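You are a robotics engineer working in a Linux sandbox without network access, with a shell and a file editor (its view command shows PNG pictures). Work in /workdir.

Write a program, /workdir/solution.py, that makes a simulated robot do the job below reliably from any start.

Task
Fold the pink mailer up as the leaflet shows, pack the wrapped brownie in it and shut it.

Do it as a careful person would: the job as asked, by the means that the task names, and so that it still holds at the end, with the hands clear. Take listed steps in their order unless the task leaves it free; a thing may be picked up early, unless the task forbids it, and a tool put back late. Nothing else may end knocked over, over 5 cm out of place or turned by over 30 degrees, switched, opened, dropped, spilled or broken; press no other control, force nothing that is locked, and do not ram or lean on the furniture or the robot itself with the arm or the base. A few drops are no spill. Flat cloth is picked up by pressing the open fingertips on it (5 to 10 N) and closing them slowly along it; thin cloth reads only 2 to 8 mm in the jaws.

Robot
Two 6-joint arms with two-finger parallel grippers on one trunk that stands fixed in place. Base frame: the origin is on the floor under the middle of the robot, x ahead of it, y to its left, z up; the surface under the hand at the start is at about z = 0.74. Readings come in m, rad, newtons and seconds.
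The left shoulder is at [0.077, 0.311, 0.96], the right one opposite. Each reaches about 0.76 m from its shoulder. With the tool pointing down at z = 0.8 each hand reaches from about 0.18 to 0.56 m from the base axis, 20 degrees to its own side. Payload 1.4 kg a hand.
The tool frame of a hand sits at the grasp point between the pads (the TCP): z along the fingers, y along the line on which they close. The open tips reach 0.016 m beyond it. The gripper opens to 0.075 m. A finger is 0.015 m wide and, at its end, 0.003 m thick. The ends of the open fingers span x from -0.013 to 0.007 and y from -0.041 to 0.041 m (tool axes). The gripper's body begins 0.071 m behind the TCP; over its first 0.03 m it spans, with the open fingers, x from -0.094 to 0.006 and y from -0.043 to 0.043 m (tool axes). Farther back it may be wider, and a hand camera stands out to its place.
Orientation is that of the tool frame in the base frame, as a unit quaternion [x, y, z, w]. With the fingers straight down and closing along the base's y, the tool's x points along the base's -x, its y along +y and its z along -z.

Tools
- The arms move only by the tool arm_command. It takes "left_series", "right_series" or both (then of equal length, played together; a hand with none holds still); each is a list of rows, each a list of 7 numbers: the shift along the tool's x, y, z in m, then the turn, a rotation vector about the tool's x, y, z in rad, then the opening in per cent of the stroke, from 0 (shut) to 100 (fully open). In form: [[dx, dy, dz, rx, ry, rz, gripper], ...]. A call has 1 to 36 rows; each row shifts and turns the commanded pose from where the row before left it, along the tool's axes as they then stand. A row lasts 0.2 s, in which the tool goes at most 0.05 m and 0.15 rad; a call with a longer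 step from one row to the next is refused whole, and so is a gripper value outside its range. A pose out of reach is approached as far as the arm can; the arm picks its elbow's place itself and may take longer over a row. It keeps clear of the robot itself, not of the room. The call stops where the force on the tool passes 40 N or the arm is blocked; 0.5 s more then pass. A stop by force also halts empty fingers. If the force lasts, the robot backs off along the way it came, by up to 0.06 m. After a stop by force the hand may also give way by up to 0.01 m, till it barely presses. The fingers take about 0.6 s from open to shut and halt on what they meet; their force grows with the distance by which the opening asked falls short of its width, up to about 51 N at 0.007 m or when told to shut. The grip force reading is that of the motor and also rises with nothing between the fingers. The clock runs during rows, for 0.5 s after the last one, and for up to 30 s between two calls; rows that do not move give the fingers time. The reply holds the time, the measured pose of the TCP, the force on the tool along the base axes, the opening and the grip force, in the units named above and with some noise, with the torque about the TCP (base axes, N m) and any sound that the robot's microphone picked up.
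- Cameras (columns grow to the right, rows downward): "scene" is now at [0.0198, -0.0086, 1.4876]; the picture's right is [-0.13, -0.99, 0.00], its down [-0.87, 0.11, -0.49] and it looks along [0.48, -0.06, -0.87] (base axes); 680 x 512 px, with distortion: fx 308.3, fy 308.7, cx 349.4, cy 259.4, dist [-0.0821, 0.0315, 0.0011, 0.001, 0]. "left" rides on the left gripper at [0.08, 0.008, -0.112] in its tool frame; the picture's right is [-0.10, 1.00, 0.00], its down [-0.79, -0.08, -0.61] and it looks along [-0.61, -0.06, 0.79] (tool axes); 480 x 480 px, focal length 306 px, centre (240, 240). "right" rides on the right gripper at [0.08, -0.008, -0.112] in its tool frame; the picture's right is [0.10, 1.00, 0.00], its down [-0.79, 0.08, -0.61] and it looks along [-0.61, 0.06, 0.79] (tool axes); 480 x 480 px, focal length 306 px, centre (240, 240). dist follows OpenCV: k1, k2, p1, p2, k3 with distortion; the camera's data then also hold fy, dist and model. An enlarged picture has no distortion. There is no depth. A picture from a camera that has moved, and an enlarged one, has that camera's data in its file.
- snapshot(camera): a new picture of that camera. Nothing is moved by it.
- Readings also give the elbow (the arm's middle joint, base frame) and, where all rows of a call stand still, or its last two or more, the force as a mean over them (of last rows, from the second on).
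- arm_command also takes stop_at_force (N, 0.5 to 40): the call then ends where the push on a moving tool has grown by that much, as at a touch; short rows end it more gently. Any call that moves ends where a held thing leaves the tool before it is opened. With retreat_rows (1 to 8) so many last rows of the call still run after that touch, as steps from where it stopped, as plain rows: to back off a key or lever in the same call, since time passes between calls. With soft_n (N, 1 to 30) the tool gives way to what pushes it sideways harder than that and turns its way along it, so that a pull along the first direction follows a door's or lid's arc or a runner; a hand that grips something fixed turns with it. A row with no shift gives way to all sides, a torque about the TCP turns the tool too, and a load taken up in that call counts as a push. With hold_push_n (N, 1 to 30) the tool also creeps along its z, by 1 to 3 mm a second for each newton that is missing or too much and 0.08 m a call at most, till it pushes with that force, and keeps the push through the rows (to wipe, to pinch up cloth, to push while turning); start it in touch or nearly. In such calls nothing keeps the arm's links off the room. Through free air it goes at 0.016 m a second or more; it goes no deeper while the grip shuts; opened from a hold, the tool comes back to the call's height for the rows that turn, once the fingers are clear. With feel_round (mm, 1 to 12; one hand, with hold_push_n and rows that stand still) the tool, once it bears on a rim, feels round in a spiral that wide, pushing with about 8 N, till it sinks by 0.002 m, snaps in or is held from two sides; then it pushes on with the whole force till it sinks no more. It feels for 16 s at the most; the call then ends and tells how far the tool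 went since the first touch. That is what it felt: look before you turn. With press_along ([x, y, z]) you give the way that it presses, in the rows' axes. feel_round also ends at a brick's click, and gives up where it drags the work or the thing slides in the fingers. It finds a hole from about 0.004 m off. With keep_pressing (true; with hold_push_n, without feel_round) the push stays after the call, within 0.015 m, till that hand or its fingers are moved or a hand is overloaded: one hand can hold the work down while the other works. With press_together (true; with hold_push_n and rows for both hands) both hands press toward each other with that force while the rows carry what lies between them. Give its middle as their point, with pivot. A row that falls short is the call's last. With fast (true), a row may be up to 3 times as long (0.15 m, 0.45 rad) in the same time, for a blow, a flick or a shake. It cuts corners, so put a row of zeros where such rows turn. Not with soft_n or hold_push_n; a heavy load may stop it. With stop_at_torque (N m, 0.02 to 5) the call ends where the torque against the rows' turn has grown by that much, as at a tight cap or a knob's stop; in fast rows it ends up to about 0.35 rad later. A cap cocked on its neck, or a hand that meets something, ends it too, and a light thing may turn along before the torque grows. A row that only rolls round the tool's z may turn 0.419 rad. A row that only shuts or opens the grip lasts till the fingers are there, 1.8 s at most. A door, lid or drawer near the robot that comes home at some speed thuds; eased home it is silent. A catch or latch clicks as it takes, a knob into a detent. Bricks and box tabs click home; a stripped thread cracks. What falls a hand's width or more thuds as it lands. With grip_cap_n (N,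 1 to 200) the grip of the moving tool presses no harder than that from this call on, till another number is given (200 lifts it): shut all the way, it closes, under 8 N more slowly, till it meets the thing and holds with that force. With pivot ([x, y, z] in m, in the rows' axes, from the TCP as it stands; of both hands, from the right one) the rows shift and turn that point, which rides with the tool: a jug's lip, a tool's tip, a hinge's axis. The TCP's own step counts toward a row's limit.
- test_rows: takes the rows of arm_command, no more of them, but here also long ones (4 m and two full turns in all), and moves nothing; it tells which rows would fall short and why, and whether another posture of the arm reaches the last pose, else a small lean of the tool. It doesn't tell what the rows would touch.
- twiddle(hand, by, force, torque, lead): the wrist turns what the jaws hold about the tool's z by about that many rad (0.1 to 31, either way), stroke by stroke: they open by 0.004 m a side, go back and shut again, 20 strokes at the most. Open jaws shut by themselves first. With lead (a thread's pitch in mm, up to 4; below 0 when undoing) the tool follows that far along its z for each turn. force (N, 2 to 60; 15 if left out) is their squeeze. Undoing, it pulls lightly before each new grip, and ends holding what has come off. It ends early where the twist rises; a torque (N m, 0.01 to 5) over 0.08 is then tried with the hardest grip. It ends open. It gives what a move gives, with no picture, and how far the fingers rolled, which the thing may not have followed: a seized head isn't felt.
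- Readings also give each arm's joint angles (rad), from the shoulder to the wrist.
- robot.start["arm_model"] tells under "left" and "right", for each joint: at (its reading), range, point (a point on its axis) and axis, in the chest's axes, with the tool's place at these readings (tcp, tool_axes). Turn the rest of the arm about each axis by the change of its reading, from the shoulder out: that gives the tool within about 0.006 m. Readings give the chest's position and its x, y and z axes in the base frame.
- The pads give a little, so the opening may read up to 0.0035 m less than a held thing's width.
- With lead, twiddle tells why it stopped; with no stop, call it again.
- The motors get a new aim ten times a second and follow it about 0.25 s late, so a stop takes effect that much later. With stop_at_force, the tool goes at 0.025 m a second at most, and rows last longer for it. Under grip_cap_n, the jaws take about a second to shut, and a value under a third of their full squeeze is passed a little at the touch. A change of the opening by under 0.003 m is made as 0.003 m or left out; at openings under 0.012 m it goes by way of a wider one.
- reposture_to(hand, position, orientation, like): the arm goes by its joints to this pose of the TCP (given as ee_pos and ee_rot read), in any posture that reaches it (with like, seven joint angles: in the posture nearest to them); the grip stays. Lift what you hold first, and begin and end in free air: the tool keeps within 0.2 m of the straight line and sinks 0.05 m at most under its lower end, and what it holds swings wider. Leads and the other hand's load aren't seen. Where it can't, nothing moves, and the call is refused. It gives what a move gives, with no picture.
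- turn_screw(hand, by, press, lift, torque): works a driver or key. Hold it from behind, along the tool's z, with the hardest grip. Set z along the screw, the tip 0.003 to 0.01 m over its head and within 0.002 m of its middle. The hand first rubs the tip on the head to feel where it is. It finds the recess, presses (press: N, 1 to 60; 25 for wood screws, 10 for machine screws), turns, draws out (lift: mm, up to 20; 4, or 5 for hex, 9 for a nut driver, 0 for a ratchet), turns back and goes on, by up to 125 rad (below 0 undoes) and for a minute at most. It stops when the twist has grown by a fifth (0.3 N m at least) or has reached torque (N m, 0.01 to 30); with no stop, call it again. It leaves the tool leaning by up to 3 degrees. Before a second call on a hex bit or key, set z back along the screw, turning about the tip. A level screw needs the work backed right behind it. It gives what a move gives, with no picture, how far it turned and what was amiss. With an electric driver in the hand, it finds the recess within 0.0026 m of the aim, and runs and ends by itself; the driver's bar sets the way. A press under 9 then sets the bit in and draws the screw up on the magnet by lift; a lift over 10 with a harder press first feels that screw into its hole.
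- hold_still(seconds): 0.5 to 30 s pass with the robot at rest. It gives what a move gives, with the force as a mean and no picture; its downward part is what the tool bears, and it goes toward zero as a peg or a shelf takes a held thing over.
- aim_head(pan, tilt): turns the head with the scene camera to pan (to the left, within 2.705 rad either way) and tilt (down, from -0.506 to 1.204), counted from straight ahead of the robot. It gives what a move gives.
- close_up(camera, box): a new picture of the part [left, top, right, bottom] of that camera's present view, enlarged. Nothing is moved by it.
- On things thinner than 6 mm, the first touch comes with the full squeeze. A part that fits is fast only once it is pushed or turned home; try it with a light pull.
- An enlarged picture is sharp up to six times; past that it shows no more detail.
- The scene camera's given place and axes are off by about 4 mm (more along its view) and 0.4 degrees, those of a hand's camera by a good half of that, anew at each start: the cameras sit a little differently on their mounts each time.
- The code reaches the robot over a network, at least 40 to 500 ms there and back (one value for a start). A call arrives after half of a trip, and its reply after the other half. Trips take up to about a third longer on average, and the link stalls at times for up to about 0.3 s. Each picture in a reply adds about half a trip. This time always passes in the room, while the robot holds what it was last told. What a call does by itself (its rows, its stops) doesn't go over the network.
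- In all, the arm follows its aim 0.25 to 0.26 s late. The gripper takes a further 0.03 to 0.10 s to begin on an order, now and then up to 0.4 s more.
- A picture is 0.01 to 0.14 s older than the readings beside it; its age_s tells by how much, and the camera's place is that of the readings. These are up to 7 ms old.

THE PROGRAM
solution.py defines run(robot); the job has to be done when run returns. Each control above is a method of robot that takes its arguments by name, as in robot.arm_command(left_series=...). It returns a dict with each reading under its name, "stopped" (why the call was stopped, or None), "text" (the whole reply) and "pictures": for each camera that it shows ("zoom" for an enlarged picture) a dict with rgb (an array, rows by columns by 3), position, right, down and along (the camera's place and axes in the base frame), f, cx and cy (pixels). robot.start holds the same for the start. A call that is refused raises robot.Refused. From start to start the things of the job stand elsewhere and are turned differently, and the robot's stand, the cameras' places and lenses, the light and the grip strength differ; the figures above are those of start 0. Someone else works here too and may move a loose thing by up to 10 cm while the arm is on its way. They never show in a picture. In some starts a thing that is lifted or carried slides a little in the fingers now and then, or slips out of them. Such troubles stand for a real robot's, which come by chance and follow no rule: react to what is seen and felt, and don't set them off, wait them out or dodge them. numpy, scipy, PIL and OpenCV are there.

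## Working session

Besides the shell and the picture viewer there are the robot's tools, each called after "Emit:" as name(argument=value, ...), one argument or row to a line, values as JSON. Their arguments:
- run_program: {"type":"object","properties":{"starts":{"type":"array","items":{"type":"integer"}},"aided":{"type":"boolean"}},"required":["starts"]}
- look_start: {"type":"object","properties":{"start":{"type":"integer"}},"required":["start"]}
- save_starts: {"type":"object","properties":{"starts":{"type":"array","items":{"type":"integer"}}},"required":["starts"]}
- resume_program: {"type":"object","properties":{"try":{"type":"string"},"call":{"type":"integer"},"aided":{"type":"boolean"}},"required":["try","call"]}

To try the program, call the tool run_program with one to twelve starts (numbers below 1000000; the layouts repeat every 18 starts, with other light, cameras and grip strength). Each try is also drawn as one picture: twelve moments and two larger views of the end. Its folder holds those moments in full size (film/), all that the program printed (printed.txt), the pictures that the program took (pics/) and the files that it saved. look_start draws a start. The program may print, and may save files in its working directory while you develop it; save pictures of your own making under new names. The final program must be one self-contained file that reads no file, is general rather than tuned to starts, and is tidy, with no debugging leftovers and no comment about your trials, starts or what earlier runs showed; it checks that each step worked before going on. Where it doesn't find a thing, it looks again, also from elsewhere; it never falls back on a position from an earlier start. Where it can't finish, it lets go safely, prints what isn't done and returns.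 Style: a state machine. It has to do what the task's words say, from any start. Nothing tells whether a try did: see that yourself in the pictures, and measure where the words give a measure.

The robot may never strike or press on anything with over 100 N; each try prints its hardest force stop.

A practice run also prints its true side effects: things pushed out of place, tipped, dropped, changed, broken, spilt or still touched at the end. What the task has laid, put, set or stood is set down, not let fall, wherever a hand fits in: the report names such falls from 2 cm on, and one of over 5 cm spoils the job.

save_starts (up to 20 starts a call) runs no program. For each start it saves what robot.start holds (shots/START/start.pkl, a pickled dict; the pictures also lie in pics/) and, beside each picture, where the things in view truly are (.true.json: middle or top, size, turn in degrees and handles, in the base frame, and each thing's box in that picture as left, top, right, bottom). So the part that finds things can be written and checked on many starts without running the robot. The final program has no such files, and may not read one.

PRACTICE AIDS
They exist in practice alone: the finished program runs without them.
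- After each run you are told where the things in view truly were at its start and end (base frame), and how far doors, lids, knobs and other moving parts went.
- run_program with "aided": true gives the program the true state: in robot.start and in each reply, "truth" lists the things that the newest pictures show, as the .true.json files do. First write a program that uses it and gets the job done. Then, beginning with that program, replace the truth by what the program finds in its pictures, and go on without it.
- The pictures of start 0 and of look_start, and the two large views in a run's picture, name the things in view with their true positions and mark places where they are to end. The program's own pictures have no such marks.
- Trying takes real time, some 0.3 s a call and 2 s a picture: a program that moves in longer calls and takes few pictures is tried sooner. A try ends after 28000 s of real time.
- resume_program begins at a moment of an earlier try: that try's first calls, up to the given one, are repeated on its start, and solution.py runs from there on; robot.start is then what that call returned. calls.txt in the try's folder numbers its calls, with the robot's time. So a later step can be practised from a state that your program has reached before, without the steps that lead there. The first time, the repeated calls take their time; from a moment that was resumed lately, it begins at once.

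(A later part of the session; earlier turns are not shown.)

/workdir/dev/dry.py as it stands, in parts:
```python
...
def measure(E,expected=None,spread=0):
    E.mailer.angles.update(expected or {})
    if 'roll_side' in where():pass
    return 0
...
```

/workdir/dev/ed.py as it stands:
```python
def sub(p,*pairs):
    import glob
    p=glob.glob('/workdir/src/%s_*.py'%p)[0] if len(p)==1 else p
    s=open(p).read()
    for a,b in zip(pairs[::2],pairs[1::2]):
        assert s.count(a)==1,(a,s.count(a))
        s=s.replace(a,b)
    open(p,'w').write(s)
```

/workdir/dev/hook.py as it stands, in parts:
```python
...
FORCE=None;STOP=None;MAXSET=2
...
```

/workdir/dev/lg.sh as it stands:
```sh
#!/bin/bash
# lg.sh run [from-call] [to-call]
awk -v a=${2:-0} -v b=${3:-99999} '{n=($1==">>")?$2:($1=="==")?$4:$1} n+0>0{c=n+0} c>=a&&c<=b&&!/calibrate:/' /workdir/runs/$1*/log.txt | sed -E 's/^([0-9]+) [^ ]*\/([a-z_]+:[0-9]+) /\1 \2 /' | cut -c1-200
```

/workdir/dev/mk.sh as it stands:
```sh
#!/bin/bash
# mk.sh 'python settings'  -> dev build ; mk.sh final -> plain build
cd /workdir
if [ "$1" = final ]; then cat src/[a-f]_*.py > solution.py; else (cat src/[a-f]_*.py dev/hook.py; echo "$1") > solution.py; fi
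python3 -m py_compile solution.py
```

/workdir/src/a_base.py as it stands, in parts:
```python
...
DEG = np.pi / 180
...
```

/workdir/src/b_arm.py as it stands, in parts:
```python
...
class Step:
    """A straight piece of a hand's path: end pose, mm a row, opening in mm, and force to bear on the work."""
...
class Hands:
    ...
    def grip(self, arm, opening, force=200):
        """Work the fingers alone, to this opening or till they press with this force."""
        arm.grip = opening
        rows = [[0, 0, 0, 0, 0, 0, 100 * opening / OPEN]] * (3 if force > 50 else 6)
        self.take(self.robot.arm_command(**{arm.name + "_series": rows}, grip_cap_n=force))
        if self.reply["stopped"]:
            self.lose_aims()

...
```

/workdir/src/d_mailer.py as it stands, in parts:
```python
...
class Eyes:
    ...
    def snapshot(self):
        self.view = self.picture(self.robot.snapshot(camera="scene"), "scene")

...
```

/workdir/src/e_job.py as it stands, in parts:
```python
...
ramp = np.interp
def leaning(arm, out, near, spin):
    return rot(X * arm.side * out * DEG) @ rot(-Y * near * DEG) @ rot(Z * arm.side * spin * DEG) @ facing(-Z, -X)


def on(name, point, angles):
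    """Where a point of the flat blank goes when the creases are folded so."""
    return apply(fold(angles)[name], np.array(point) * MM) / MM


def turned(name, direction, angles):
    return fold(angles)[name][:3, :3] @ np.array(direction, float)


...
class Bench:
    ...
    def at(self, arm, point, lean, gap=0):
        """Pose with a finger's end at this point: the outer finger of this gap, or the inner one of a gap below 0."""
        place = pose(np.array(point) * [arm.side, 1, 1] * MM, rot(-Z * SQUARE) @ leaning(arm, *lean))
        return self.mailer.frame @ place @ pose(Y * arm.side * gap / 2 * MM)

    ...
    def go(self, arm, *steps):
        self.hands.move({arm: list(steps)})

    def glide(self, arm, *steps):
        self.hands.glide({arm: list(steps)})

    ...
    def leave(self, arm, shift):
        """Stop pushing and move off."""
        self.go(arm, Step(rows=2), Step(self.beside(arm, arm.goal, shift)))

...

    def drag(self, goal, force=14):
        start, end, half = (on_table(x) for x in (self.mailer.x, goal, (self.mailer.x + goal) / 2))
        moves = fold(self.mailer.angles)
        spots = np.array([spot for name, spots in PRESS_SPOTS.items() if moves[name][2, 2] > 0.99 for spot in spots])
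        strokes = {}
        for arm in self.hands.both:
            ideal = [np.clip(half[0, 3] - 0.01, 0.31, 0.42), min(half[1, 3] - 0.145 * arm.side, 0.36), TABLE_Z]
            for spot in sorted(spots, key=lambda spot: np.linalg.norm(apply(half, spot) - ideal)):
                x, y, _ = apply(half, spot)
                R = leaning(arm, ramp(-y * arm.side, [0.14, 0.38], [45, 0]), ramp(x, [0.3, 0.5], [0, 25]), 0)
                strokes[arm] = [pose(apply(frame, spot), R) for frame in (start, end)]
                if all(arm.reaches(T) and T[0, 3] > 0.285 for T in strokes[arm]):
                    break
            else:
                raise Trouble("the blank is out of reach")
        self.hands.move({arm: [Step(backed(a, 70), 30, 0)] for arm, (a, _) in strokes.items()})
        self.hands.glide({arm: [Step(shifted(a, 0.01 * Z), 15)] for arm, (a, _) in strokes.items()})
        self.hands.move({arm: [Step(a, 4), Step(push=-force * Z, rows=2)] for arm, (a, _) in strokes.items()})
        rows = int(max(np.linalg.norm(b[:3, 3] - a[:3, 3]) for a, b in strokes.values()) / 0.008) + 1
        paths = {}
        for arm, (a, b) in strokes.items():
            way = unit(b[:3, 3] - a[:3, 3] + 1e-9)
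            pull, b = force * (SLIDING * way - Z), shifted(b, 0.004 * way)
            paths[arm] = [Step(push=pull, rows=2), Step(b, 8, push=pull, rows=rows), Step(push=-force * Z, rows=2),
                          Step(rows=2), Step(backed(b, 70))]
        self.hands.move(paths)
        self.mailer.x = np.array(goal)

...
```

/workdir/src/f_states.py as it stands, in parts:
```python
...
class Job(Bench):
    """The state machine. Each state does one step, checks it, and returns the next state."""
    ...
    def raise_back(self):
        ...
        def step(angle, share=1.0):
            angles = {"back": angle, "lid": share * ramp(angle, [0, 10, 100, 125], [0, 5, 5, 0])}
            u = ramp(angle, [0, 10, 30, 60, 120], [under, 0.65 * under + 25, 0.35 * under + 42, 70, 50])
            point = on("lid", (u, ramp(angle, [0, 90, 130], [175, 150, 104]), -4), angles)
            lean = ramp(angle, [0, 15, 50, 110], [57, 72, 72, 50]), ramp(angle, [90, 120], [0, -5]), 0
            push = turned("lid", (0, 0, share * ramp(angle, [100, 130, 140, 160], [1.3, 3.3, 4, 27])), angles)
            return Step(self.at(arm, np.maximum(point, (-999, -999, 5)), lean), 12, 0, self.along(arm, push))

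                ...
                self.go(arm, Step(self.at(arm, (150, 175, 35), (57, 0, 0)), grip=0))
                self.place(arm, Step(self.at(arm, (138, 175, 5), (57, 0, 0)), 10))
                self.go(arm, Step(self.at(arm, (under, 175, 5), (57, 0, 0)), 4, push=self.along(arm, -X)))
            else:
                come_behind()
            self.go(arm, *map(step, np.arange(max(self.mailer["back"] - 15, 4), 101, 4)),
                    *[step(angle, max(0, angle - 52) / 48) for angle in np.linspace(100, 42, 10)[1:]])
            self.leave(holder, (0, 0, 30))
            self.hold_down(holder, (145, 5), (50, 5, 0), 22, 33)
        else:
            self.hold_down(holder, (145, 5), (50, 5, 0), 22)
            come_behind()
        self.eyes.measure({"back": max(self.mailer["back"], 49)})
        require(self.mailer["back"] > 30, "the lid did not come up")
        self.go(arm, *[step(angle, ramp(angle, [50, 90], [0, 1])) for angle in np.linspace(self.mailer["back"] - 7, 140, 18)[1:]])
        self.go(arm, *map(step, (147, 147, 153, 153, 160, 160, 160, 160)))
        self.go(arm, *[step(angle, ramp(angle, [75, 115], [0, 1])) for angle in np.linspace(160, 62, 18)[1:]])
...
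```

View /workdir/view/a.png

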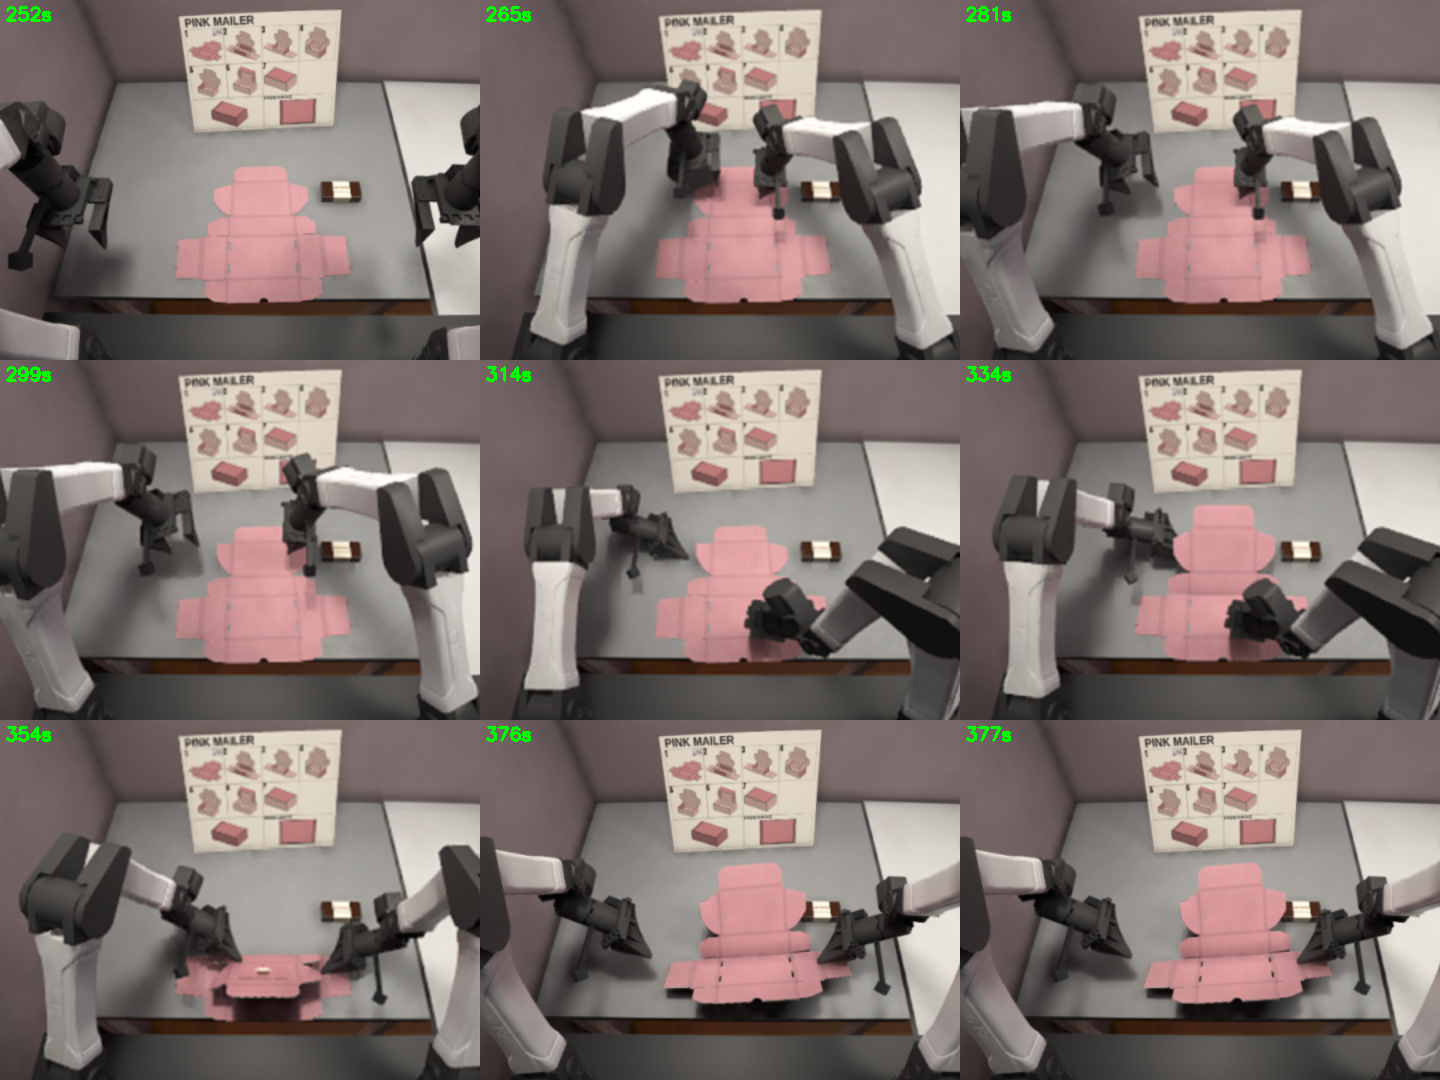

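```bash
cd /workdir && sed -i 's/self.hold_down(holder, (145, 5), (50, 5, 0)/self.hold_down(holder, (170, 5), (50, 5, 0)/' src/f_states.py && dev/mk.sh 'MAXSET=1'
```

```text
(no output)
```

Emit:
resume_program(
  try="054_start5",
  call=101,
  aided=true,
)

```text
start 5: the program ran to its end; ended at 358 s after 40 calls; force stops 0; side effects: mailer right inner is still touched; picture: runs/059_start5/film.png
truly, at the start (base frame, m): pink mailer middle [0.341, 0.004, 0.741], turned -85.0 degrees; wrapped brownie middle [0.446, -0.252, 0.754], turned -179.0 degrees; pink mailer inside top [0.345, 0.005, 0.743], turned -85.0 degrees; pink mailer left outer wall middle [0.33, 0.121, 0.741], turned to -0.0 degrees (shut 90.0, open 0.0); pink mailer left wall top middle [0.327, 0.153, 0.741], turned to 0.0 degrees (shut 90.0, open 0.0); pink mailer left front ear middle [0.247, 0.106, 0.741], turned to -0.0 degrees (shut 90.0, open 0.0); pink mailer left inner wall middle [0.324, 0.185, 0.741], turned to 0.0 degrees (shut 90.0, open 0.0); pink mailer left back ear middle [0.415, 0.121, 0.741], turned to 0.0 degrees (shut 90.0, open 0.0); pink mailer front wall middle [0.256, -0.003, 0.741], turned to 0.0 degrees (shut 90.0, open 0.0); pink mailer back wall middle [0.426, 0.012, 0.741], turned to -0.0 degrees (shut 90.0, open 0.0); pink mailer left lid wing middle [0.501, 0.117, 0.741], turned to 0.0 degrees (shut 90.0, open 0.0); pink mailer lid middle [0.509, 0.02, 0.741], turned to -0.0 degrees (shut 90.0, open 0.0); pink mailer right outer wall middle [0.351, -0.113, 0.741], turned to -0.0 degrees (shut 90.0, open 0.0); pink mailer right front ear middle [0.267, -0.113, 0.741], turned to -0.0 degrees (shut 90.0, open 0.0); pink mailer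 right back ear middle [0.434, -0.098, 0.741], turned to 0.0 degrees (shut 90.0, open 0.0); pink mailer right wall top middle [0.354, -0.145, 0.741], turned to 0.0 degrees (shut 90.0, open 0.0)
truly, at the end (base frame, m): pink mailer middle [0.335, -0.028, 0.782], turned -87.0 degrees; wrapped brownie middle [0.519, -0.205, 0.754], turned -90.0 degrees; pink mailer inside top [0.339, -0.028, 0.781], turned -87.0 degrees; pink mailer right inner wall middle [0.343, -0.209, 0.798], turned to -1.1 degrees (shut 90.0, open 0.0); pink mailer right wall top middle [0.342, -0.177, 0.796], turned to -0.8 degrees (shut 90.0, open 0.0); pink mailer right outer wall middle [0.341, -0.145, 0.793], turned to -0.0 degrees (shut 90.0, open 0.0); pink mailer right back ear middle [0.413, -0.133, 0.783], turned to -13.9 degrees (shut 90.0, open 0.0); pink mailer left inner wall middle [0.326, 0.153, 0.766], turned to -0.0 degrees (shut 90.0, open 0.0); pink mailer right front ear middle [0.265, -0.137, 0.83], turned to 1.3 degrees (shut 90.0, open 0.0); pink mailer left wall top middle [0.328, 0.121, 0.769], turned to 0.3 degrees (shut 90.0, open 0.0); pink mailer left outer wall middle [0.329, 0.089, 0.771], turned to 0.8 degrees (shut 90.0, open 0.0); pink mailer right lid wing middle [0.464, -0.114, 0.852], turned to 0.3 degrees (shut 90.0, open 0.0); pink mailer left front ear middle [0.254, 0.081, 0.81], turned to 0.1 degrees (shut 90.0, open 0.0); pink mailer left back ear middle [0.401, 0.084, 0.764], turned to -10.7 degrees (shut 90.0, open 0.0); pink mailer left lid wing middle [0.451, 0.081, 0.836], turned to 12.7 degrees (shut 90.0, open 0.0); pink mailer back wall middle [0.404, -0.025, 0.778], turned to 75.6 degrees (shut 90.0, open 0.0)
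truly, parts that move: pink mailer left outer wall turns from 90 (shut) to 0 (open) degrees: -0 at the start, -0 to 0.8 on the way, 0.8 at the end; pink mailer left wall top turns from 90 (shut) to 0 (open) degrees: 0 at the start, 0 to 0.5 on the way, 0.3 at the end; pink mailer left front ear turns from 90 (shut) to 0 (open) degrees: -0 at the start, -0 to 0.1 on the way, 0.1 at the end; pink mailer left inner wall turns from 90 (shut) to 0 (open) degrees: 0 at the start, 0 to 0 on the way, -0 at the end; pink mailer left back ear turns from 90 (shut) to 0 (open) degrees: 0 at the start, -22.9 to 0 on the way, -10.7 at the end; pink mailer front wall turns from 90 (shut) to 0 (open) degrees: 0 at the start, 0 to 0.1 on the way, 0.1 at the end; pink mailer back wall turns from 90 (shut) to 0 (open) degrees: -0 at the start, -0.1 to 148.1 on the way, 75.6 at the end; pink mailer left lid wing turns from 90 (shut) to 0 (open) degrees: 0 at the start, 0 to 30.6 on the way, 12.7 at the end
raise_back: the mailer cannot be made out
lift_wing@101 raise_bac@115 recover@141 141
```

```bash
cd /workdir && dev/lg.sh 059 | tail -32; ls runs/059*/pics | tail; sed -n '/^def run/,$p' runs/024_start5/solution.py | cut -c1-250 | sed -n 12,20p; python3 -c "
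import cv2,glob
f=sorted(glob.glob('runs/059*/pics/*zoom*.png'));print(f[-3:]);i=cv2.imread(f[-1]);cv2.imwrite('view/a.png',cv2.resize(i,None,fx=1.5,fy=1.5))"
```

```text
110 scoop:1040 L(-96,174,12) m(-1,-0,-1) g75 
111 scoop:1041 L(-83,169,8) m(7,-5,1) g75 
112 scoop:1044 L(-78,171,33) m(-3,-3,-9) g75 LW=31
113 scoop:1046 L(-184,139,94) m(-3,-1,1) g75 LW=10
114 SEE ng:1291/scoop:1048/measure:794 [337.2  -0.3 -88.6] err[ 2.2 -2.3 -0.6] met0.99 wr0.00 LW10/10
115 leave:916 R(68,154,44) m(-2,2,1) g0 
== raise_back call 115 t 284.0
116 hold_down:936 R(46,-21,44) m(1,-1,-1) g0 
117 hold_down:937 R(48,-22,10) m(3,-2,-1) g0 
118 hold_down:938 R(48,-23,-1) m(3,-3,-4) g0 
119 SEE raise_back:1315/measure:794 [337.8   0.4 -88.7] err[ 1.8 -2.6 -0.7] met0.96 wr0.01 
120 raise_back:1317 L(-152,176,27) m(-2,1,-8) g0 
121 raise_back:1318 L(-140,175,3) m(-2,-0,-2) g0 
122 raise_back:1318 L(-140,175,3) m(-2,0,-2) g0 
123 raise_back:1318 L(-140,175,3) m(-2,0,-2) g0 
124 raise_back:1318 L(-140,175,3) m(-2,0,-2) g0 
125 raise_back:1319 L(-114,176,4) m(-3,1,-1) g0 LW=15
127 raise_back:1322 L(-76,140,68) m(0,-0,-0) g0 box(338,2,741,-90,0) back=49 LW=13
128 leave:916 R(42,-13,39) m(-4,7,6) g0 
129 hold_down:936 R(171,9,32) m(1,4,-1) g0 
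130 hold_down:937 R(169,2,11) m(-1,-3,0) g0 
131 hold_down:938 R(171,6,-1) m(1,1,-4) g0 
132 SEE raise_back:1329/measure:794 [339.9  -1.  -89.7] err[ 1.9 -2.  -0.7] met0.98 wr0.00 back49/48
133 raise_back:1331 L(-50,20,41) m(0,-4,5) g0 back=137 RBE=-2 LBE=-2
134 raise_back:1332 L(-54,6,24) m(-4,-8,2) g0 back=148 RBE=-23 LBE=-23
135 raise_back:1333 L(-70,107,87) m(-1,-1,-2) g0 box(336,2,742,-89,0) back=82 RBE=-14 LBE=-14
136 leave:916 L(-181,111,89) m(-2,2,0) g0 
137 leave:916 R(196,13,55) m(-3,7,2) g0 box(339,-28,780,-88,25) back=76
138 raise_back:1336 L(-199,1,107) m(1,1,7) g0 box(334,-28,781,-87,26) LBE=-12
139 SEE raise_back:1337/measure:794 [340.  -28.5 -84.8] err[ 6.  -0.5  2.2] met0.20 wr0.01 back53/76 RBE-2/-14 LBE44/-12
141 SEE raise_back:1337/measure:798 [368.7 -24.4 -85.4] err[33.7  3.6  1.6] met0.30 wr0.04 back69/76 RBE17/-14 LBE35/-11 LW20/13
!! SETBACK 141
153_zoom.json
153_zoom.png
168_zoom.json
168_zoom.png
176_zoom.json
176_zoom.png
177_scene.json
177_scene.png
178_zoom.json
178_zoom.png
    H.move({a:[st(t) for t in np.linspace(0,100,26)[1:]]+[st(t,max(0,t-52)/48) for t in np.linspace(100,42,10)[1:]]});s.say('p1',a,box=True)
    s.lift(R,(0,0,30));s.press(R,(145,5),(50,5,0),22,up=30);s.sync()
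    H.move({a:[st(t,np.clip((t-50)/40,0,1)) for t in np.linspace(42,140,18)[1:]]})
    for t in(147,153,160):H.move({a:[st(t),st(t)]});s.say('p2',a)
    H.move({a:[st(t,np.clip((t-75)/40,0,1)) for t in np.linspace(160,62,18)[1:]]})
    H.move({a:[Step(shifted(a.goal,s.vec(a,(110,0,0))*MM),.02)]});s.lift(R,(20,0,60));s.say('end',box=True);s.sync();save(s,'back')
    H.move({a:[Step(s.at(a,(200,0,140),(45,0,30)),.03)]})
    s.press(L,(55,-10),(45,0,90),22);a=R;o=(25,10,90)
    H.move({a:[Step(s.at(a,(45,-120,60),o,-75),.03,100)]});H.place({a:[Step(s.at(a,(45,-119,8),o,-75),.012)]})
['runs/059_start5/pics/168_zoom.png', 'runs/059_start5/pics/176_zoom.png', 'runs/059_start5/pics/178_zoom.png']
```

View /workdir/view/a.png

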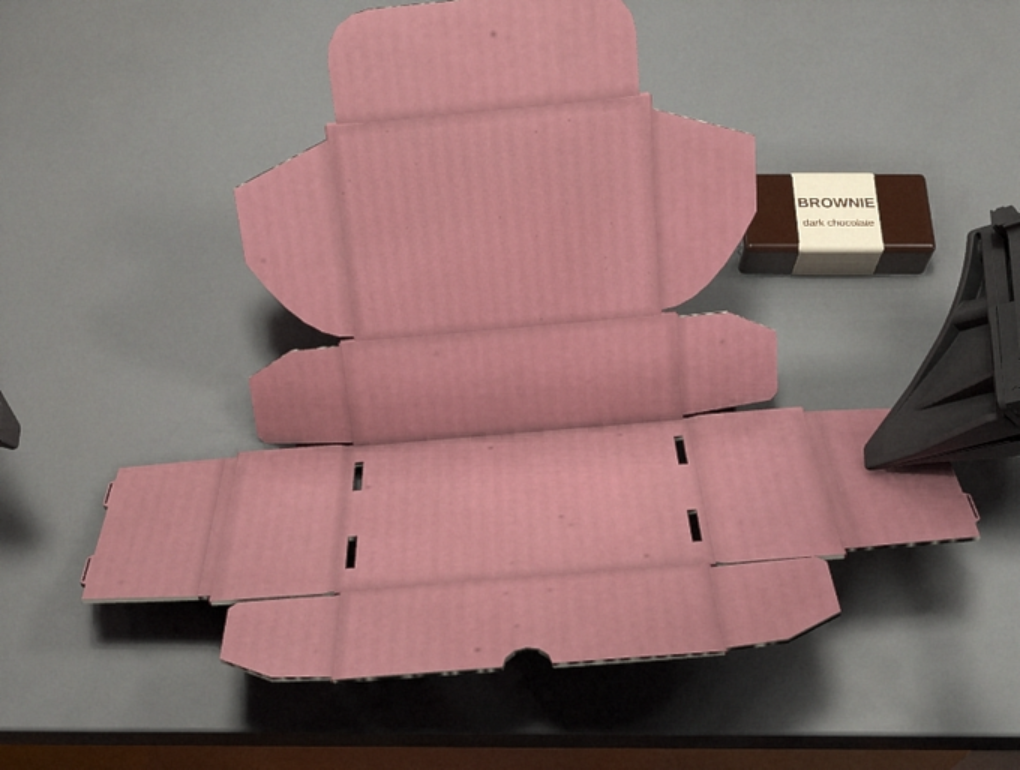

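```bash
cd /workdir && cat > dev/x.py <<'EOF'
def exp(J):
    a=J.right
    for p,o,F,g in [((170,5),(45,0,0),14,0),((170,5),(45,20,0),14,0),((120,5),(45,10,0),14,0),((170,5),(20,10,0),14,0),((170,5),(50,5,0),17,0),((170,5),(20,10,0),22,0),((170,5),(50,5,0),22,8),((170,5),(50,5,0),28,8),((170,5),(50,5,0),22,0),((170,5),(50,5,0),28,0)]:
        J.go(a,Step(J.at(a,(*p,33),o,g),30,g));J.glide(a,Step(J.at(a,(*p,11),o,g),15))
        J.go(a,Step(J.at(a,(*p,3),o,g),4),Step(push=-F*Z,rows=2),Step(push=-F*Z+3*X,rows=3),Step(push=-F*Z-3*X,rows=3),Step(push=-F*Z+3*Y,rows=3),Step(push=-F*Z-3*Y,rows=3),Step(push=-F*Z,rows=8))
        J.leave(a,(8,0,18));J.eyes.snapshot();b=J.robot.truth['box'];print(p,o,F,g,b['centre'],b['tilt'])
        if b['tilt']>1:
            J.hands.grip(a,8);J.eyes.snapshot();b=J.robot.truth['box'];print('opened',b['centre'],b['tilt'])
            if b['tilt']>1:break
        J.eyes.measure()
Job.exp=exp;FORCE='exp'
EOF
dev/mk.sh "$(cat dev/x.py)"
```

```text
(no output)
```

Emit:
resume_program(
  try="054_start5",
  call=101,
  aided=true,
)

```text
start 5: the program ran to its end; ended at 354 s after 51 calls; force stops 0; side effects: mailer right inner is still touched; picture: runs/060_start5/film.png
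truly, at the start (base frame, m): pink mailer middle [0.341, 0.004, 0.741], turned -85.0 degrees; wrapped brownie middle [0.446, -0.252, 0.754], turned -179.0 degrees; pink mailer inside top [0.345, 0.005, 0.743], turned -85.0 degrees; pink mailer left outer wall middle [0.33, 0.121, 0.741], turned to -0.0 degrees (shut 90.0, open 0.0); pink mailer left wall top middle [0.327, 0.153, 0.741], turned to 0.0 degrees (shut 90.0, open 0.0); pink mailer left front ear middle [0.247, 0.106, 0.741], turned to -0.0 degrees (shut 90.0, open 0.0); pink mailer left inner wall middle [0.324, 0.185, 0.741], turned to 0.0 degrees (shut 90.0, open 0.0); pink mailer left back ear middle [0.415, 0.121, 0.741], turned to 0.0 degrees (shut 90.0, open 0.0); pink mailer front wall middle [0.256, -0.003, 0.741], turned to 0.0 degrees (shut 90.0, open 0.0); pink mailer back wall middle [0.426, 0.012, 0.741], turned to -0.0 degrees (shut 90.0, open 0.0); pink mailer left lid wing middle [0.501, 0.117, 0.741], turned to 0.0 degrees (shut 90.0, open 0.0); pink mailer lid middle [0.509, 0.02, 0.741], turned to -0.0 degrees (shut 90.0, open 0.0); pink mailer right outer wall middle [0.351, -0.113, 0.741], turned to -0.0 degrees (shut 90.0, open 0.0); pink mailer right front ear middle [0.267, -0.113, 0.741], turned to -0.0 degrees (shut 90.0, open 0.0); pink mailer right back ear middle [0.434, -0.098, 0.741], turned to 0.0 degrees (shut 90.0, open 0.0); pink mailer right wall top middle [0.354, -0.145, 0.741], turned to 0.0 degrees (shut 90.0, open 0.0)
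truly, at the end (base frame, m): pink mailer middle [0.341, -0.021, 0.758], turned -86.0 degrees; wrapped brownie middle [0.519, -0.205, 0.754], turned -90.0 degrees; pink mailer inside top [0.345, -0.02, 0.759], turned -86.0 degrees; pink mailer right inner wall middle [0.352, -0.202, 0.758], turned to -2.6 degrees (shut 90.0, open 0.0); pink mailer right wall top middle [0.35, -0.17, 0.76], turned to -2.4 degrees (shut 90.0, open 0.0); pink mailer right outer wall middle [0.348, -0.138, 0.76], turned to -0.7 degrees (shut 90.0, open 0.0); pink mailer right back ear middle [0.431, -0.125, 0.752], turned to 0.1 degrees (shut 90.0, open 0.0); pink mailer right front ear middle [0.264, -0.135, 0.769], turned to 0.0 degrees (shut 90.0, open 0.0); pink mailer right lid wing middle [0.517, -0.108, 0.748], turned to 0.0 degrees (shut 90.0, open 0.0); pink mailer back wall middle [0.426, -0.015, 0.75], turned to 2.1 degrees (shut 90.0, open 0.0); pink mailer front wall middle [0.256, -0.026, 0.767], turned to 0.1 degrees (shut 90.0, open 0.0); pink mailer lid middle [0.509, -0.01, 0.746], turned to 2.1 degrees (shut 90.0, open 0.0); pink mailer left inner wall middle [0.329, 0.161, 0.755], turned to 0.1 degrees (shut 90.0, open 0.0); pink mailer left wall top middle [0.331, 0.129, 0.755], turned to 0.5 degrees (shut 90.0, open 0.0); pink mailer left outer wall middle [0.333, 0.097, 0.756], turned to 0.4 degrees (shut 90.0, open 0.0); pink mailer left back ear middle [0.417, 0.094, 0.748], turned to 0.5 degrees (shut 90.0, open 0.0)
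truly, parts that move: pink mailer left outer wall turns from 90 (shut) to 0 (open) degrees: -0 at the start, -0 to 0.9 on the way, 0.4 at the end; pink mailer left wall top turns from 90 (shut) to 0 (open) degrees: 0 at the start, 0 to 0.5 on the way, 0.5 at the end; pink mailer left front ear turns from 90 (shut) to 0 (open) degrees: -0 at the start, -0 to 0.6 on the way, 0.6 at the end; pink mailer left inner wall turns from 90 (shut) to 0 (open) degrees: 0 at the start, 0 to 0.1 on the way, 0.1 at the end; pink mailer left back ear turns from 90 (shut) to 0 (open) degrees: 0 at the start, 0 to 0.5 on the way, 0.5 at the end; pink mailer front wall turns from 90 (shut) to 0 (open) degrees: 0 at the start, 0 to 0.1 on the way, 0.1 at the end; pink mailer back wall turns from 90 (shut) to 0 (open) degrees: -0 at the start, -0 to 2.9 on the way, 2.1 at the end; pink mailer left lid wing turns from 90 (shut) to 0 (open) degrees: 0 at the start, 0 to 0 on the way, 0 at the end
(170, 5) (45, 0, 0) 14 0 [0.335, 0.003, 0.742] 0
(170, 5) (45, 20, 0) 14 0 [0.337, -0.005, 0.752] 3
opened [0.336, -0.01, 0.742] 0
(120, 5) (45, 10, 0) 14 0 [0.336, -0.01, 0.742] 0
(170, 5) (20, 10, 0) 14 0 [0.336, -0.01, 0.742] 0
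(170, 5) (50, 5, 0) 17 0 [0.336, -0.01, 0.742] 0
(170, 5) (20, 10, 0) 22 0 [0.336, -0.01, 0.742] 0
(170, 5) (50, 5, 0) 22 8 [0.336, -0.01, 0.742] 0
(170, 5) (50, 5, 0) 28 8 [0.341, -0.019, 0.758] 7
opened [0.341, -0.02, 0.758] 6
exp@101 152
```

```bash
cd /workdir && python3 - <<'EOF'
exec(open('dev/ed.py').read())
sub('e','''                R = leaning(arm, ramp(-y * arm.side, [0.14, 0.38], [45, 0]), ramp(x, [0.3, 0.5], [0, 25]), 0)
''','''                R = leaning(arm, *edge_on(ramp(-y * arm.side, [0.14, 0.38], [42, 12]), ramp(x, [0.33, 0.5], [0, 20])))
''','def drag(self, goal, force=14):','def drag(self, goal, force=12):',
'''def on(name, point, angles):''','''def edge_on(out, near):
    """This lean, spun so that the finger's end lies level: a corner of it would dig into the card."""
    return out, near, -np.arctan2(np.sin(near * DEG), np.tan(out * DEG)) / DEG


def on(name, point, angles):''')
s=open('src/f_states.py').read().replace('(170, 5), (50, 5, 0), 22','(166, 5), (48, 0, 0), 15');open('src/f_states.py','w').write(s)
EOF
dev/mk.sh 'MAXSET=1'
```

```text
(no output)
```

Emit:
resume_program(
  try="059_start5",
  call=115,
  aided=true,
)

```text
start 5: the program ran to its end; ended at 356 s after 26 calls; force stops 0; side effects: none; picture: runs/061_start5/film.png
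truly, at the start (base frame, m): pink mailer middle [0.341, 0.004, 0.741], turned -85.0 degrees; wrapped brownie middle [0.446, -0.252, 0.754], turned -179.0 degrees; pink mailer inside top [0.345, 0.005, 0.743], turned -85.0 degrees; pink mailer left outer wall middle [0.33, 0.121, 0.741], turned to -0.0 degrees (shut 90.0, open 0.0); pink mailer left wall top middle [0.327, 0.153, 0.741], turned to 0.0 degrees (shut 90.0, open 0.0); pink mailer left front ear middle [0.247, 0.106, 0.741], turned to -0.0 degrees (shut 90.0, open 0.0); pink mailer left inner wall middle [0.324, 0.185, 0.741], turned to 0.0 degrees (shut 90.0, open 0.0); pink mailer left back ear middle [0.415, 0.121, 0.741], turned to 0.0 degrees (shut 90.0, open 0.0); pink mailer front wall middle [0.256, -0.003, 0.741], turned to 0.0 degrees (shut 90.0, open 0.0); pink mailer back wall middle [0.426, 0.012, 0.741], turned to -0.0 degrees (shut 90.0, open 0.0); pink mailer left lid wing middle [0.501, 0.117, 0.741], turned to 0.0 degrees (shut 90.0, open 0.0); pink mailer lid middle [0.509, 0.02, 0.741], turned to -0.0 degrees (shut 90.0, open 0.0); pink mailer right outer wall middle [0.351, -0.113, 0.741], turned to -0.0 degrees (shut 90.0, open 0.0); pink mailer right front ear middle [0.267, -0.113, 0.741], turned to -0.0 degrees (shut 90.0, open 0.0); pink mailer right back ear middle [0.434, -0.098, 0.741], turned to 0.0 degrees (shut 90.0, open 0.0); pink mailer right wall top middle [0.354, -0.145, 0.741], turned to 0.0 degrees (shut 90.0, open 0.0)
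truly, at the end (base frame, m): pink mailer middle [0.283, -0.012, 0.742], turned -70.0 degrees; wrapped brownie middle [0.519, -0.205, 0.754], turned -90.0 degrees; pink mailer inside top [0.287, -0.01, 0.743], turned -70.0 degrees; pink mailer right inner wall middle [0.345, -0.182, 0.742], turned to 0.5 degrees (shut 90.0, open 0.0); pink mailer right wall top middle [0.334, -0.152, 0.742], turned to -0.5 degrees (shut 90.0, open 0.0); pink mailer left lid wing middle [0.347, 0.116, 0.845], turned to 12.5 degrees (shut 90.0, open 0.0); pink mailer right outer wall middle [0.323, -0.122, 0.742], turned to 0.0 degrees (shut 90.0, open 0.0); pink mailer right back ear middle [0.386, -0.091, 0.766], turned to -1.3 degrees (shut 90.0, open 0.0); pink mailer left back ear middle [0.311, 0.115, 0.766], turned to -1.0 degrees (shut 90.0, open 0.0); pink mailer right front ear middle [0.241, -0.143, 0.742], turned to 1.1 degrees (shut 90.0, open 0.0); pink mailer right lid wing middle [0.417, -0.067, 0.843], turned to 0.4 degrees (shut 90.0, open 0.0); pink mailer left inner wall middle [0.221, 0.159, 0.742], turned to -0.0 degrees (shut 90.0, open 0.0); pink mailer left wall top middle [0.232, 0.129, 0.742], turned to 0.4 degrees (shut 90.0, open 0.0); pink mailer left outer wall middle [0.243, 0.099, 0.741], turned to 0.0 degrees (shut 90.0, open 0.0); pink mailer lid middle [0.383, 0.025, 0.843], turned to 0.7 degrees (shut 90.0, open 0.0); pink mailer tuck flap middle [0.417, 0.037, 0.915], turned to 0.1 degrees (shut 90.0, open 0.0)
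truly, parts that move: pink mailer left outer wall turns from 90 (shut) to 0 (open) degrees: -0 at the start, -0 to -0 on the way, 0 at the end; pink mailer left wall top turns from 90 (shut) to 0 (open) degrees: 0 at the start, 0 to 0.5 on the way, 0.4 at the end; pink mailer left front ear turns from 90 (shut) to 0 (open) degrees: -0 at the start, -0 to -0 on the way, 0 at the end; pink mailer left inner wall turns from 90 (shut) to 0 (open) degrees: 0 at the start, 0 to 0 on the way, -0 at the end; pink mailer left back ear turns from 90 (shut) to 0 (open) degrees: 0 at the start, -1 to 0 on the way, -1 at the end; pink mailer front wall turns from 90 (shut) to 0 (open) degrees: 0 at the start, 0 to 0.1 on the way, 0.1 at the end; pink mailer back wall turns from 90 (shut) to 0 (open) degrees: -0 at the start, -0.1 to 133.5 on the way, 63.1 at the end; pink mailer left lid wing turns from 90 (shut) to 0 (open) degrees: 0 at the start, 0 to 30.6 on the way, 12.5 at the end
raise_back: the back wall does not stay up
raise_bac@115 recover@141 141
```

```bash
cd /workdir && dev/lg.sh 061 129; grep -n "p2\|end" runs/022*/printed.txt runs/023*/printed.txt | cut -c1-230
```

```text
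129 hold_down:941 R(167,7,32) m(1,2,-1) g0 
130 hold_down:942 R(166,4,11) m(-0,-1,0) g0 
131 hold_down:943 R(168,6,-0) m(2,1,-3) g0 
132 SEE raise_back:1334/measure:794 [339.9  -0.7 -89.6] err[ 1.9 -2.7 -0.6] met0.97 wr0.00 back49/48
133 raise_back:1336 L(-48,11,37) m(2,-12,1) g0 box(323,0,741,-84,0) back=134 LW=12
134 raise_back:1337 L(-66,-17,-1) m(-16,-31,-24) g0 box(283,-12,742,-70,0) back=70
135 raise_back:1338 L(-70,108,87) m(-1,-1,-1) g0 back=63
136 leave:921 L(-180,112,87) m(-1,3,-1) g0 
137 leave:921 R(194,12,53) m(-1,6,-0) g0 
138 raise_back:1341 L(-199,1,104) m(1,1,4) g0 
139 SEE raise_back:1342/measure:794 [341.  -13.7 -90. ] err[ 58.   -1.7 -20. ] met0.04 wr0.13 back85/63 RBE52/-1 LBE-8/-1
141 SEE raise_back:1342/measure:798 [284.9 -13.6 -70.3] err[ 1.9 -1.6 -0.3] met0.96 wr0.00 back63/63 RBE-1/-1 LBE-1/-1
!! SETBACK 141
runs/022_start5/printed.txt:9:p2 98 l [-57.9 -41.6  32.3] miss [2.1 2.2 4.3] F [1.4 1.1 6.6] g0.0 box [0.346, 0.004, 0.741] -88.0 0 | back=54.9? lid=49.4 RFE=1.2 RBE=-7.6 RT=0.9 LBE=-7.5 LW=15.4
runs/022_start5/printed.txt:11:end 103 box [0.346, 0.004, 0.741] -88.0 0 | back=79.6 lid=24.6 RFE=1.2 RBE=-1.3 RT=0.9 LBE=-1.3 LW=15.4
runs/023_start5/printed.txt:3:p2 91 l [-48.8  18.8  39.9] miss [ 1.2 -2.   6.6] F [ 4.9  4.3 10.3] g0.0 box [0.344, 0.003, 0.741] -87.0 0 | back=139.3 lid=1.9 RFE=1.4 RBE=-4.9 RT=1.7 LBE=-4.1 LW=15.2
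runs/023_start5/printed.txt:4:p2 92 l [-48.4  15.1  33.5] miss [ 1.6  3.4 15.2] F [ 2.2  3.  19.1] g0.0 box [0.344, 0.003, 0.741] -87.0 0 | back=145.0 lid=1.9 RFE=1.4 RBE=-16.5 RT=1.7 LBE=-16.5 LW=15.2
runs/023_start5/printed.txt:5:end 96 box [0.342, -0.015, 0.766] -85.0 25 | back=69.9 lid=0.8? RFE=1.2 RBE=-5.4 RT=0.9 LBE=-5.4 LW=15.1 LO=0.5
runs/023_start5/printed.txt:11:end 111 box [0.343, -0.016, 0.741] -81.0 0 | back=72.2 RFE=0.9 RBE=-5.6? RO=0.8 LBE=-5.5 LW=15.1
```

```bash
cd /workdir && python3 - <<'EOF'
exec(open('dev/ed.py').read())
s=open('src/f_states.py').read().replace('(166, 5), (48, 0, 0), 15','(128, -15), (48, 0, 0), 19');open('src/f_states.py','w').write(s)
sub('f','''            push = turned("lid", (0, 0, share * ramp(angle, [100, 130, 140, 160], [1.3, 3.3, 4, 27])), angles)
''','''            downward = ramp(angle, [50, 90, 150, 160], [0, 0.5, 0.55, 0.5])     # this keeps the blank from sliding
            push = turned("lid", (0, -downward, 1), angles) * share * ramp(angle, [100, 130, 140, 160], [1.3, 3.1, 3.8, 21])
''')
EOF
dev/mk.sh 'MAXSET=1'
```

```text
(no output)
```

Emit:
resume_program(
  try="059_start5",
  call=115,
  aided=true,
)

```text
start 5: the program ran to its end; ended at 615 s after 119 calls; force stops 0; side effects: mailer left back ear is still touched; mailer right inner is still touched; picture: runs/062_start5/film.png
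truly, at the start (base frame, m): pink mailer middle [0.341, 0.004, 0.741], turned -85.0 degrees; wrapped brownie middle [0.446, -0.252, 0.754], turned -179.0 degrees; pink mailer inside top [0.345, 0.005, 0.743], turned -85.0 degrees; pink mailer left outer wall middle [0.33, 0.121, 0.741], turned to -0.0 degrees (shut 90.0, open 0.0); pink mailer left wall top middle [0.327, 0.153, 0.741], turned to 0.0 degrees (shut 90.0, open 0.0); pink mailer left front ear middle [0.247, 0.106, 0.741], turned to -0.0 degrees (shut 90.0, open 0.0); pink mailer left inner wall middle [0.324, 0.185, 0.741], turned to 0.0 degrees (shut 90.0, open 0.0); pink mailer left back ear middle [0.415, 0.121, 0.741], turned to 0.0 degrees (shut 90.0, open 0.0); pink mailer front wall middle [0.256, -0.003, 0.741], turned to 0.0 degrees (shut 90.0, open 0.0); pink mailer back wall middle [0.426, 0.012, 0.741], turned to -0.0 degrees (shut 90.0, open 0.0); pink mailer left lid wing middle [0.501, 0.117, 0.741], turned to 0.0 degrees (shut 90.0, open 0.0); pink mailer lid middle [0.509, 0.02, 0.741], turned to -0.0 degrees (shut 90.0, open 0.0); pink mailer right outer wall middle [0.351, -0.113, 0.741], turned to -0.0 degrees (shut 90.0, open 0.0); pink mailer right front ear middle [0.267, -0.113, 0.741], turned to -0.0 degrees (shut 90.0, open 0.0); pink mailer right back ear middle [0.434, -0.098, 0.741], turned to 0.0 degrees (shut 90.0, open 0.0); pink mailer right wall top middle [0.354, -0.145, 0.741], turned to 0.0 degrees (shut 90.0, open 0.0)
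truly, at the end (base frame, m): pink mailer middle [0.401, 0.006, 0.742], turned -85.0 degrees; wrapped brownie middle [0.528, -0.202, 0.754], turned -82.0 degrees; pink mailer inside top [0.405, 0.006, 0.743], turned -85.0 degrees; pink mailer left back ear middle [0.425, 0.093, 0.769], turned to 90.0 degrees (shut 90.0, open 0.0); pink mailer right inner wall middle [0.406, -0.051, 0.806], turned to 74.5 degrees (shut 90.0, open 0.0); pink mailer right wall top middle [0.409, -0.081, 0.803], turned to 15.9 degrees (shut 90.0, open 0.0); pink mailer left outer wall middle [0.39, 0.123, 0.742], turned to 0.7 degrees (shut 90.0, open 0.0); pink mailer right lid wing middle [0.469, -0.086, 0.855], turned to -1.3 degrees (shut 90.0, open 0.0); pink mailer right back ear middle [0.441, -0.075, 0.769], turned to 90.3 degrees (shut 90.0, open 0.0); pink mailer left front ear middle [0.34, 0.085, 0.779], turned to 90.3 degrees (shut 90.0, open 0.0); pink mailer right outer wall middle [0.409, -0.082, 0.771], turned to 90.4 degrees (shut 90.0, open 0.0); pink mailer left wall top middle [0.387, 0.155, 0.742], turned to 0.7 degrees (shut 90.0, open 0.0); pink mailer lid middle [0.459, 0.011, 0.854], turned to -0.7 degrees (shut 90.0, open 0.0); pink mailer back wall middle [0.458, 0.011, 0.771], turned to 89.4 degrees (shut 90.0, open 0.0); pink mailer right front ear middle [0.355, -0.079, 0.778], turned to 101.2 degrees (shut 90.0, open 0.0); pink mailer left inner wall middle [0.384, 0.187, 0.743], turned to 0.5 degrees (shut 90.0, open 0.0)
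truly, parts that move: pink mailer left outer wall turns from 90 (shut) to 0 (open) degrees: -0 at the start, -0.1 to 5.1 on the way, 0.7 at the end; pink mailer left wall top turns from 90 (shut) to 0 (open) degrees: 0 at the start, 0 to 0.9 on the way, 0.7 at the end; pink mailer left front ear turns from 90 (shut) to 0 (open) degrees: -0 at the start, -0 to 172 on the way, 90.3 at the end; pink mailer left inner wall turns from 90 (shut) to 0 (open) degrees: 0 at the start, 0 to 0.5 on the way, 0.5 at the end; pink mailer left back ear turns from 90 (shut) to 0 (open) degrees: 0 at the start, -21 to 160 on the way, 90 at the end; pink mailer front wall turns from 90 (shut) to 0 (open) degrees: 0 at the start, 0 to 90.3 on the way, 52.2 at the end; pink mailer back wall turns from 90 (shut) to 0 (open) degrees: -0 at the start, -0.1 to 147.1 on the way, 89.4 at the end; pink mailer left lid wing turns from 90 (shut) to 0 (open) degrees: 0 at the start, 0 to 14.8 on the way, 12.4 at the end
fold_right_side: the side wall is not between the fingers
raise_bac@115 bend_fron@139 raise_fro@164 fold_left@173 fold_righ@199 recover@234 234
```

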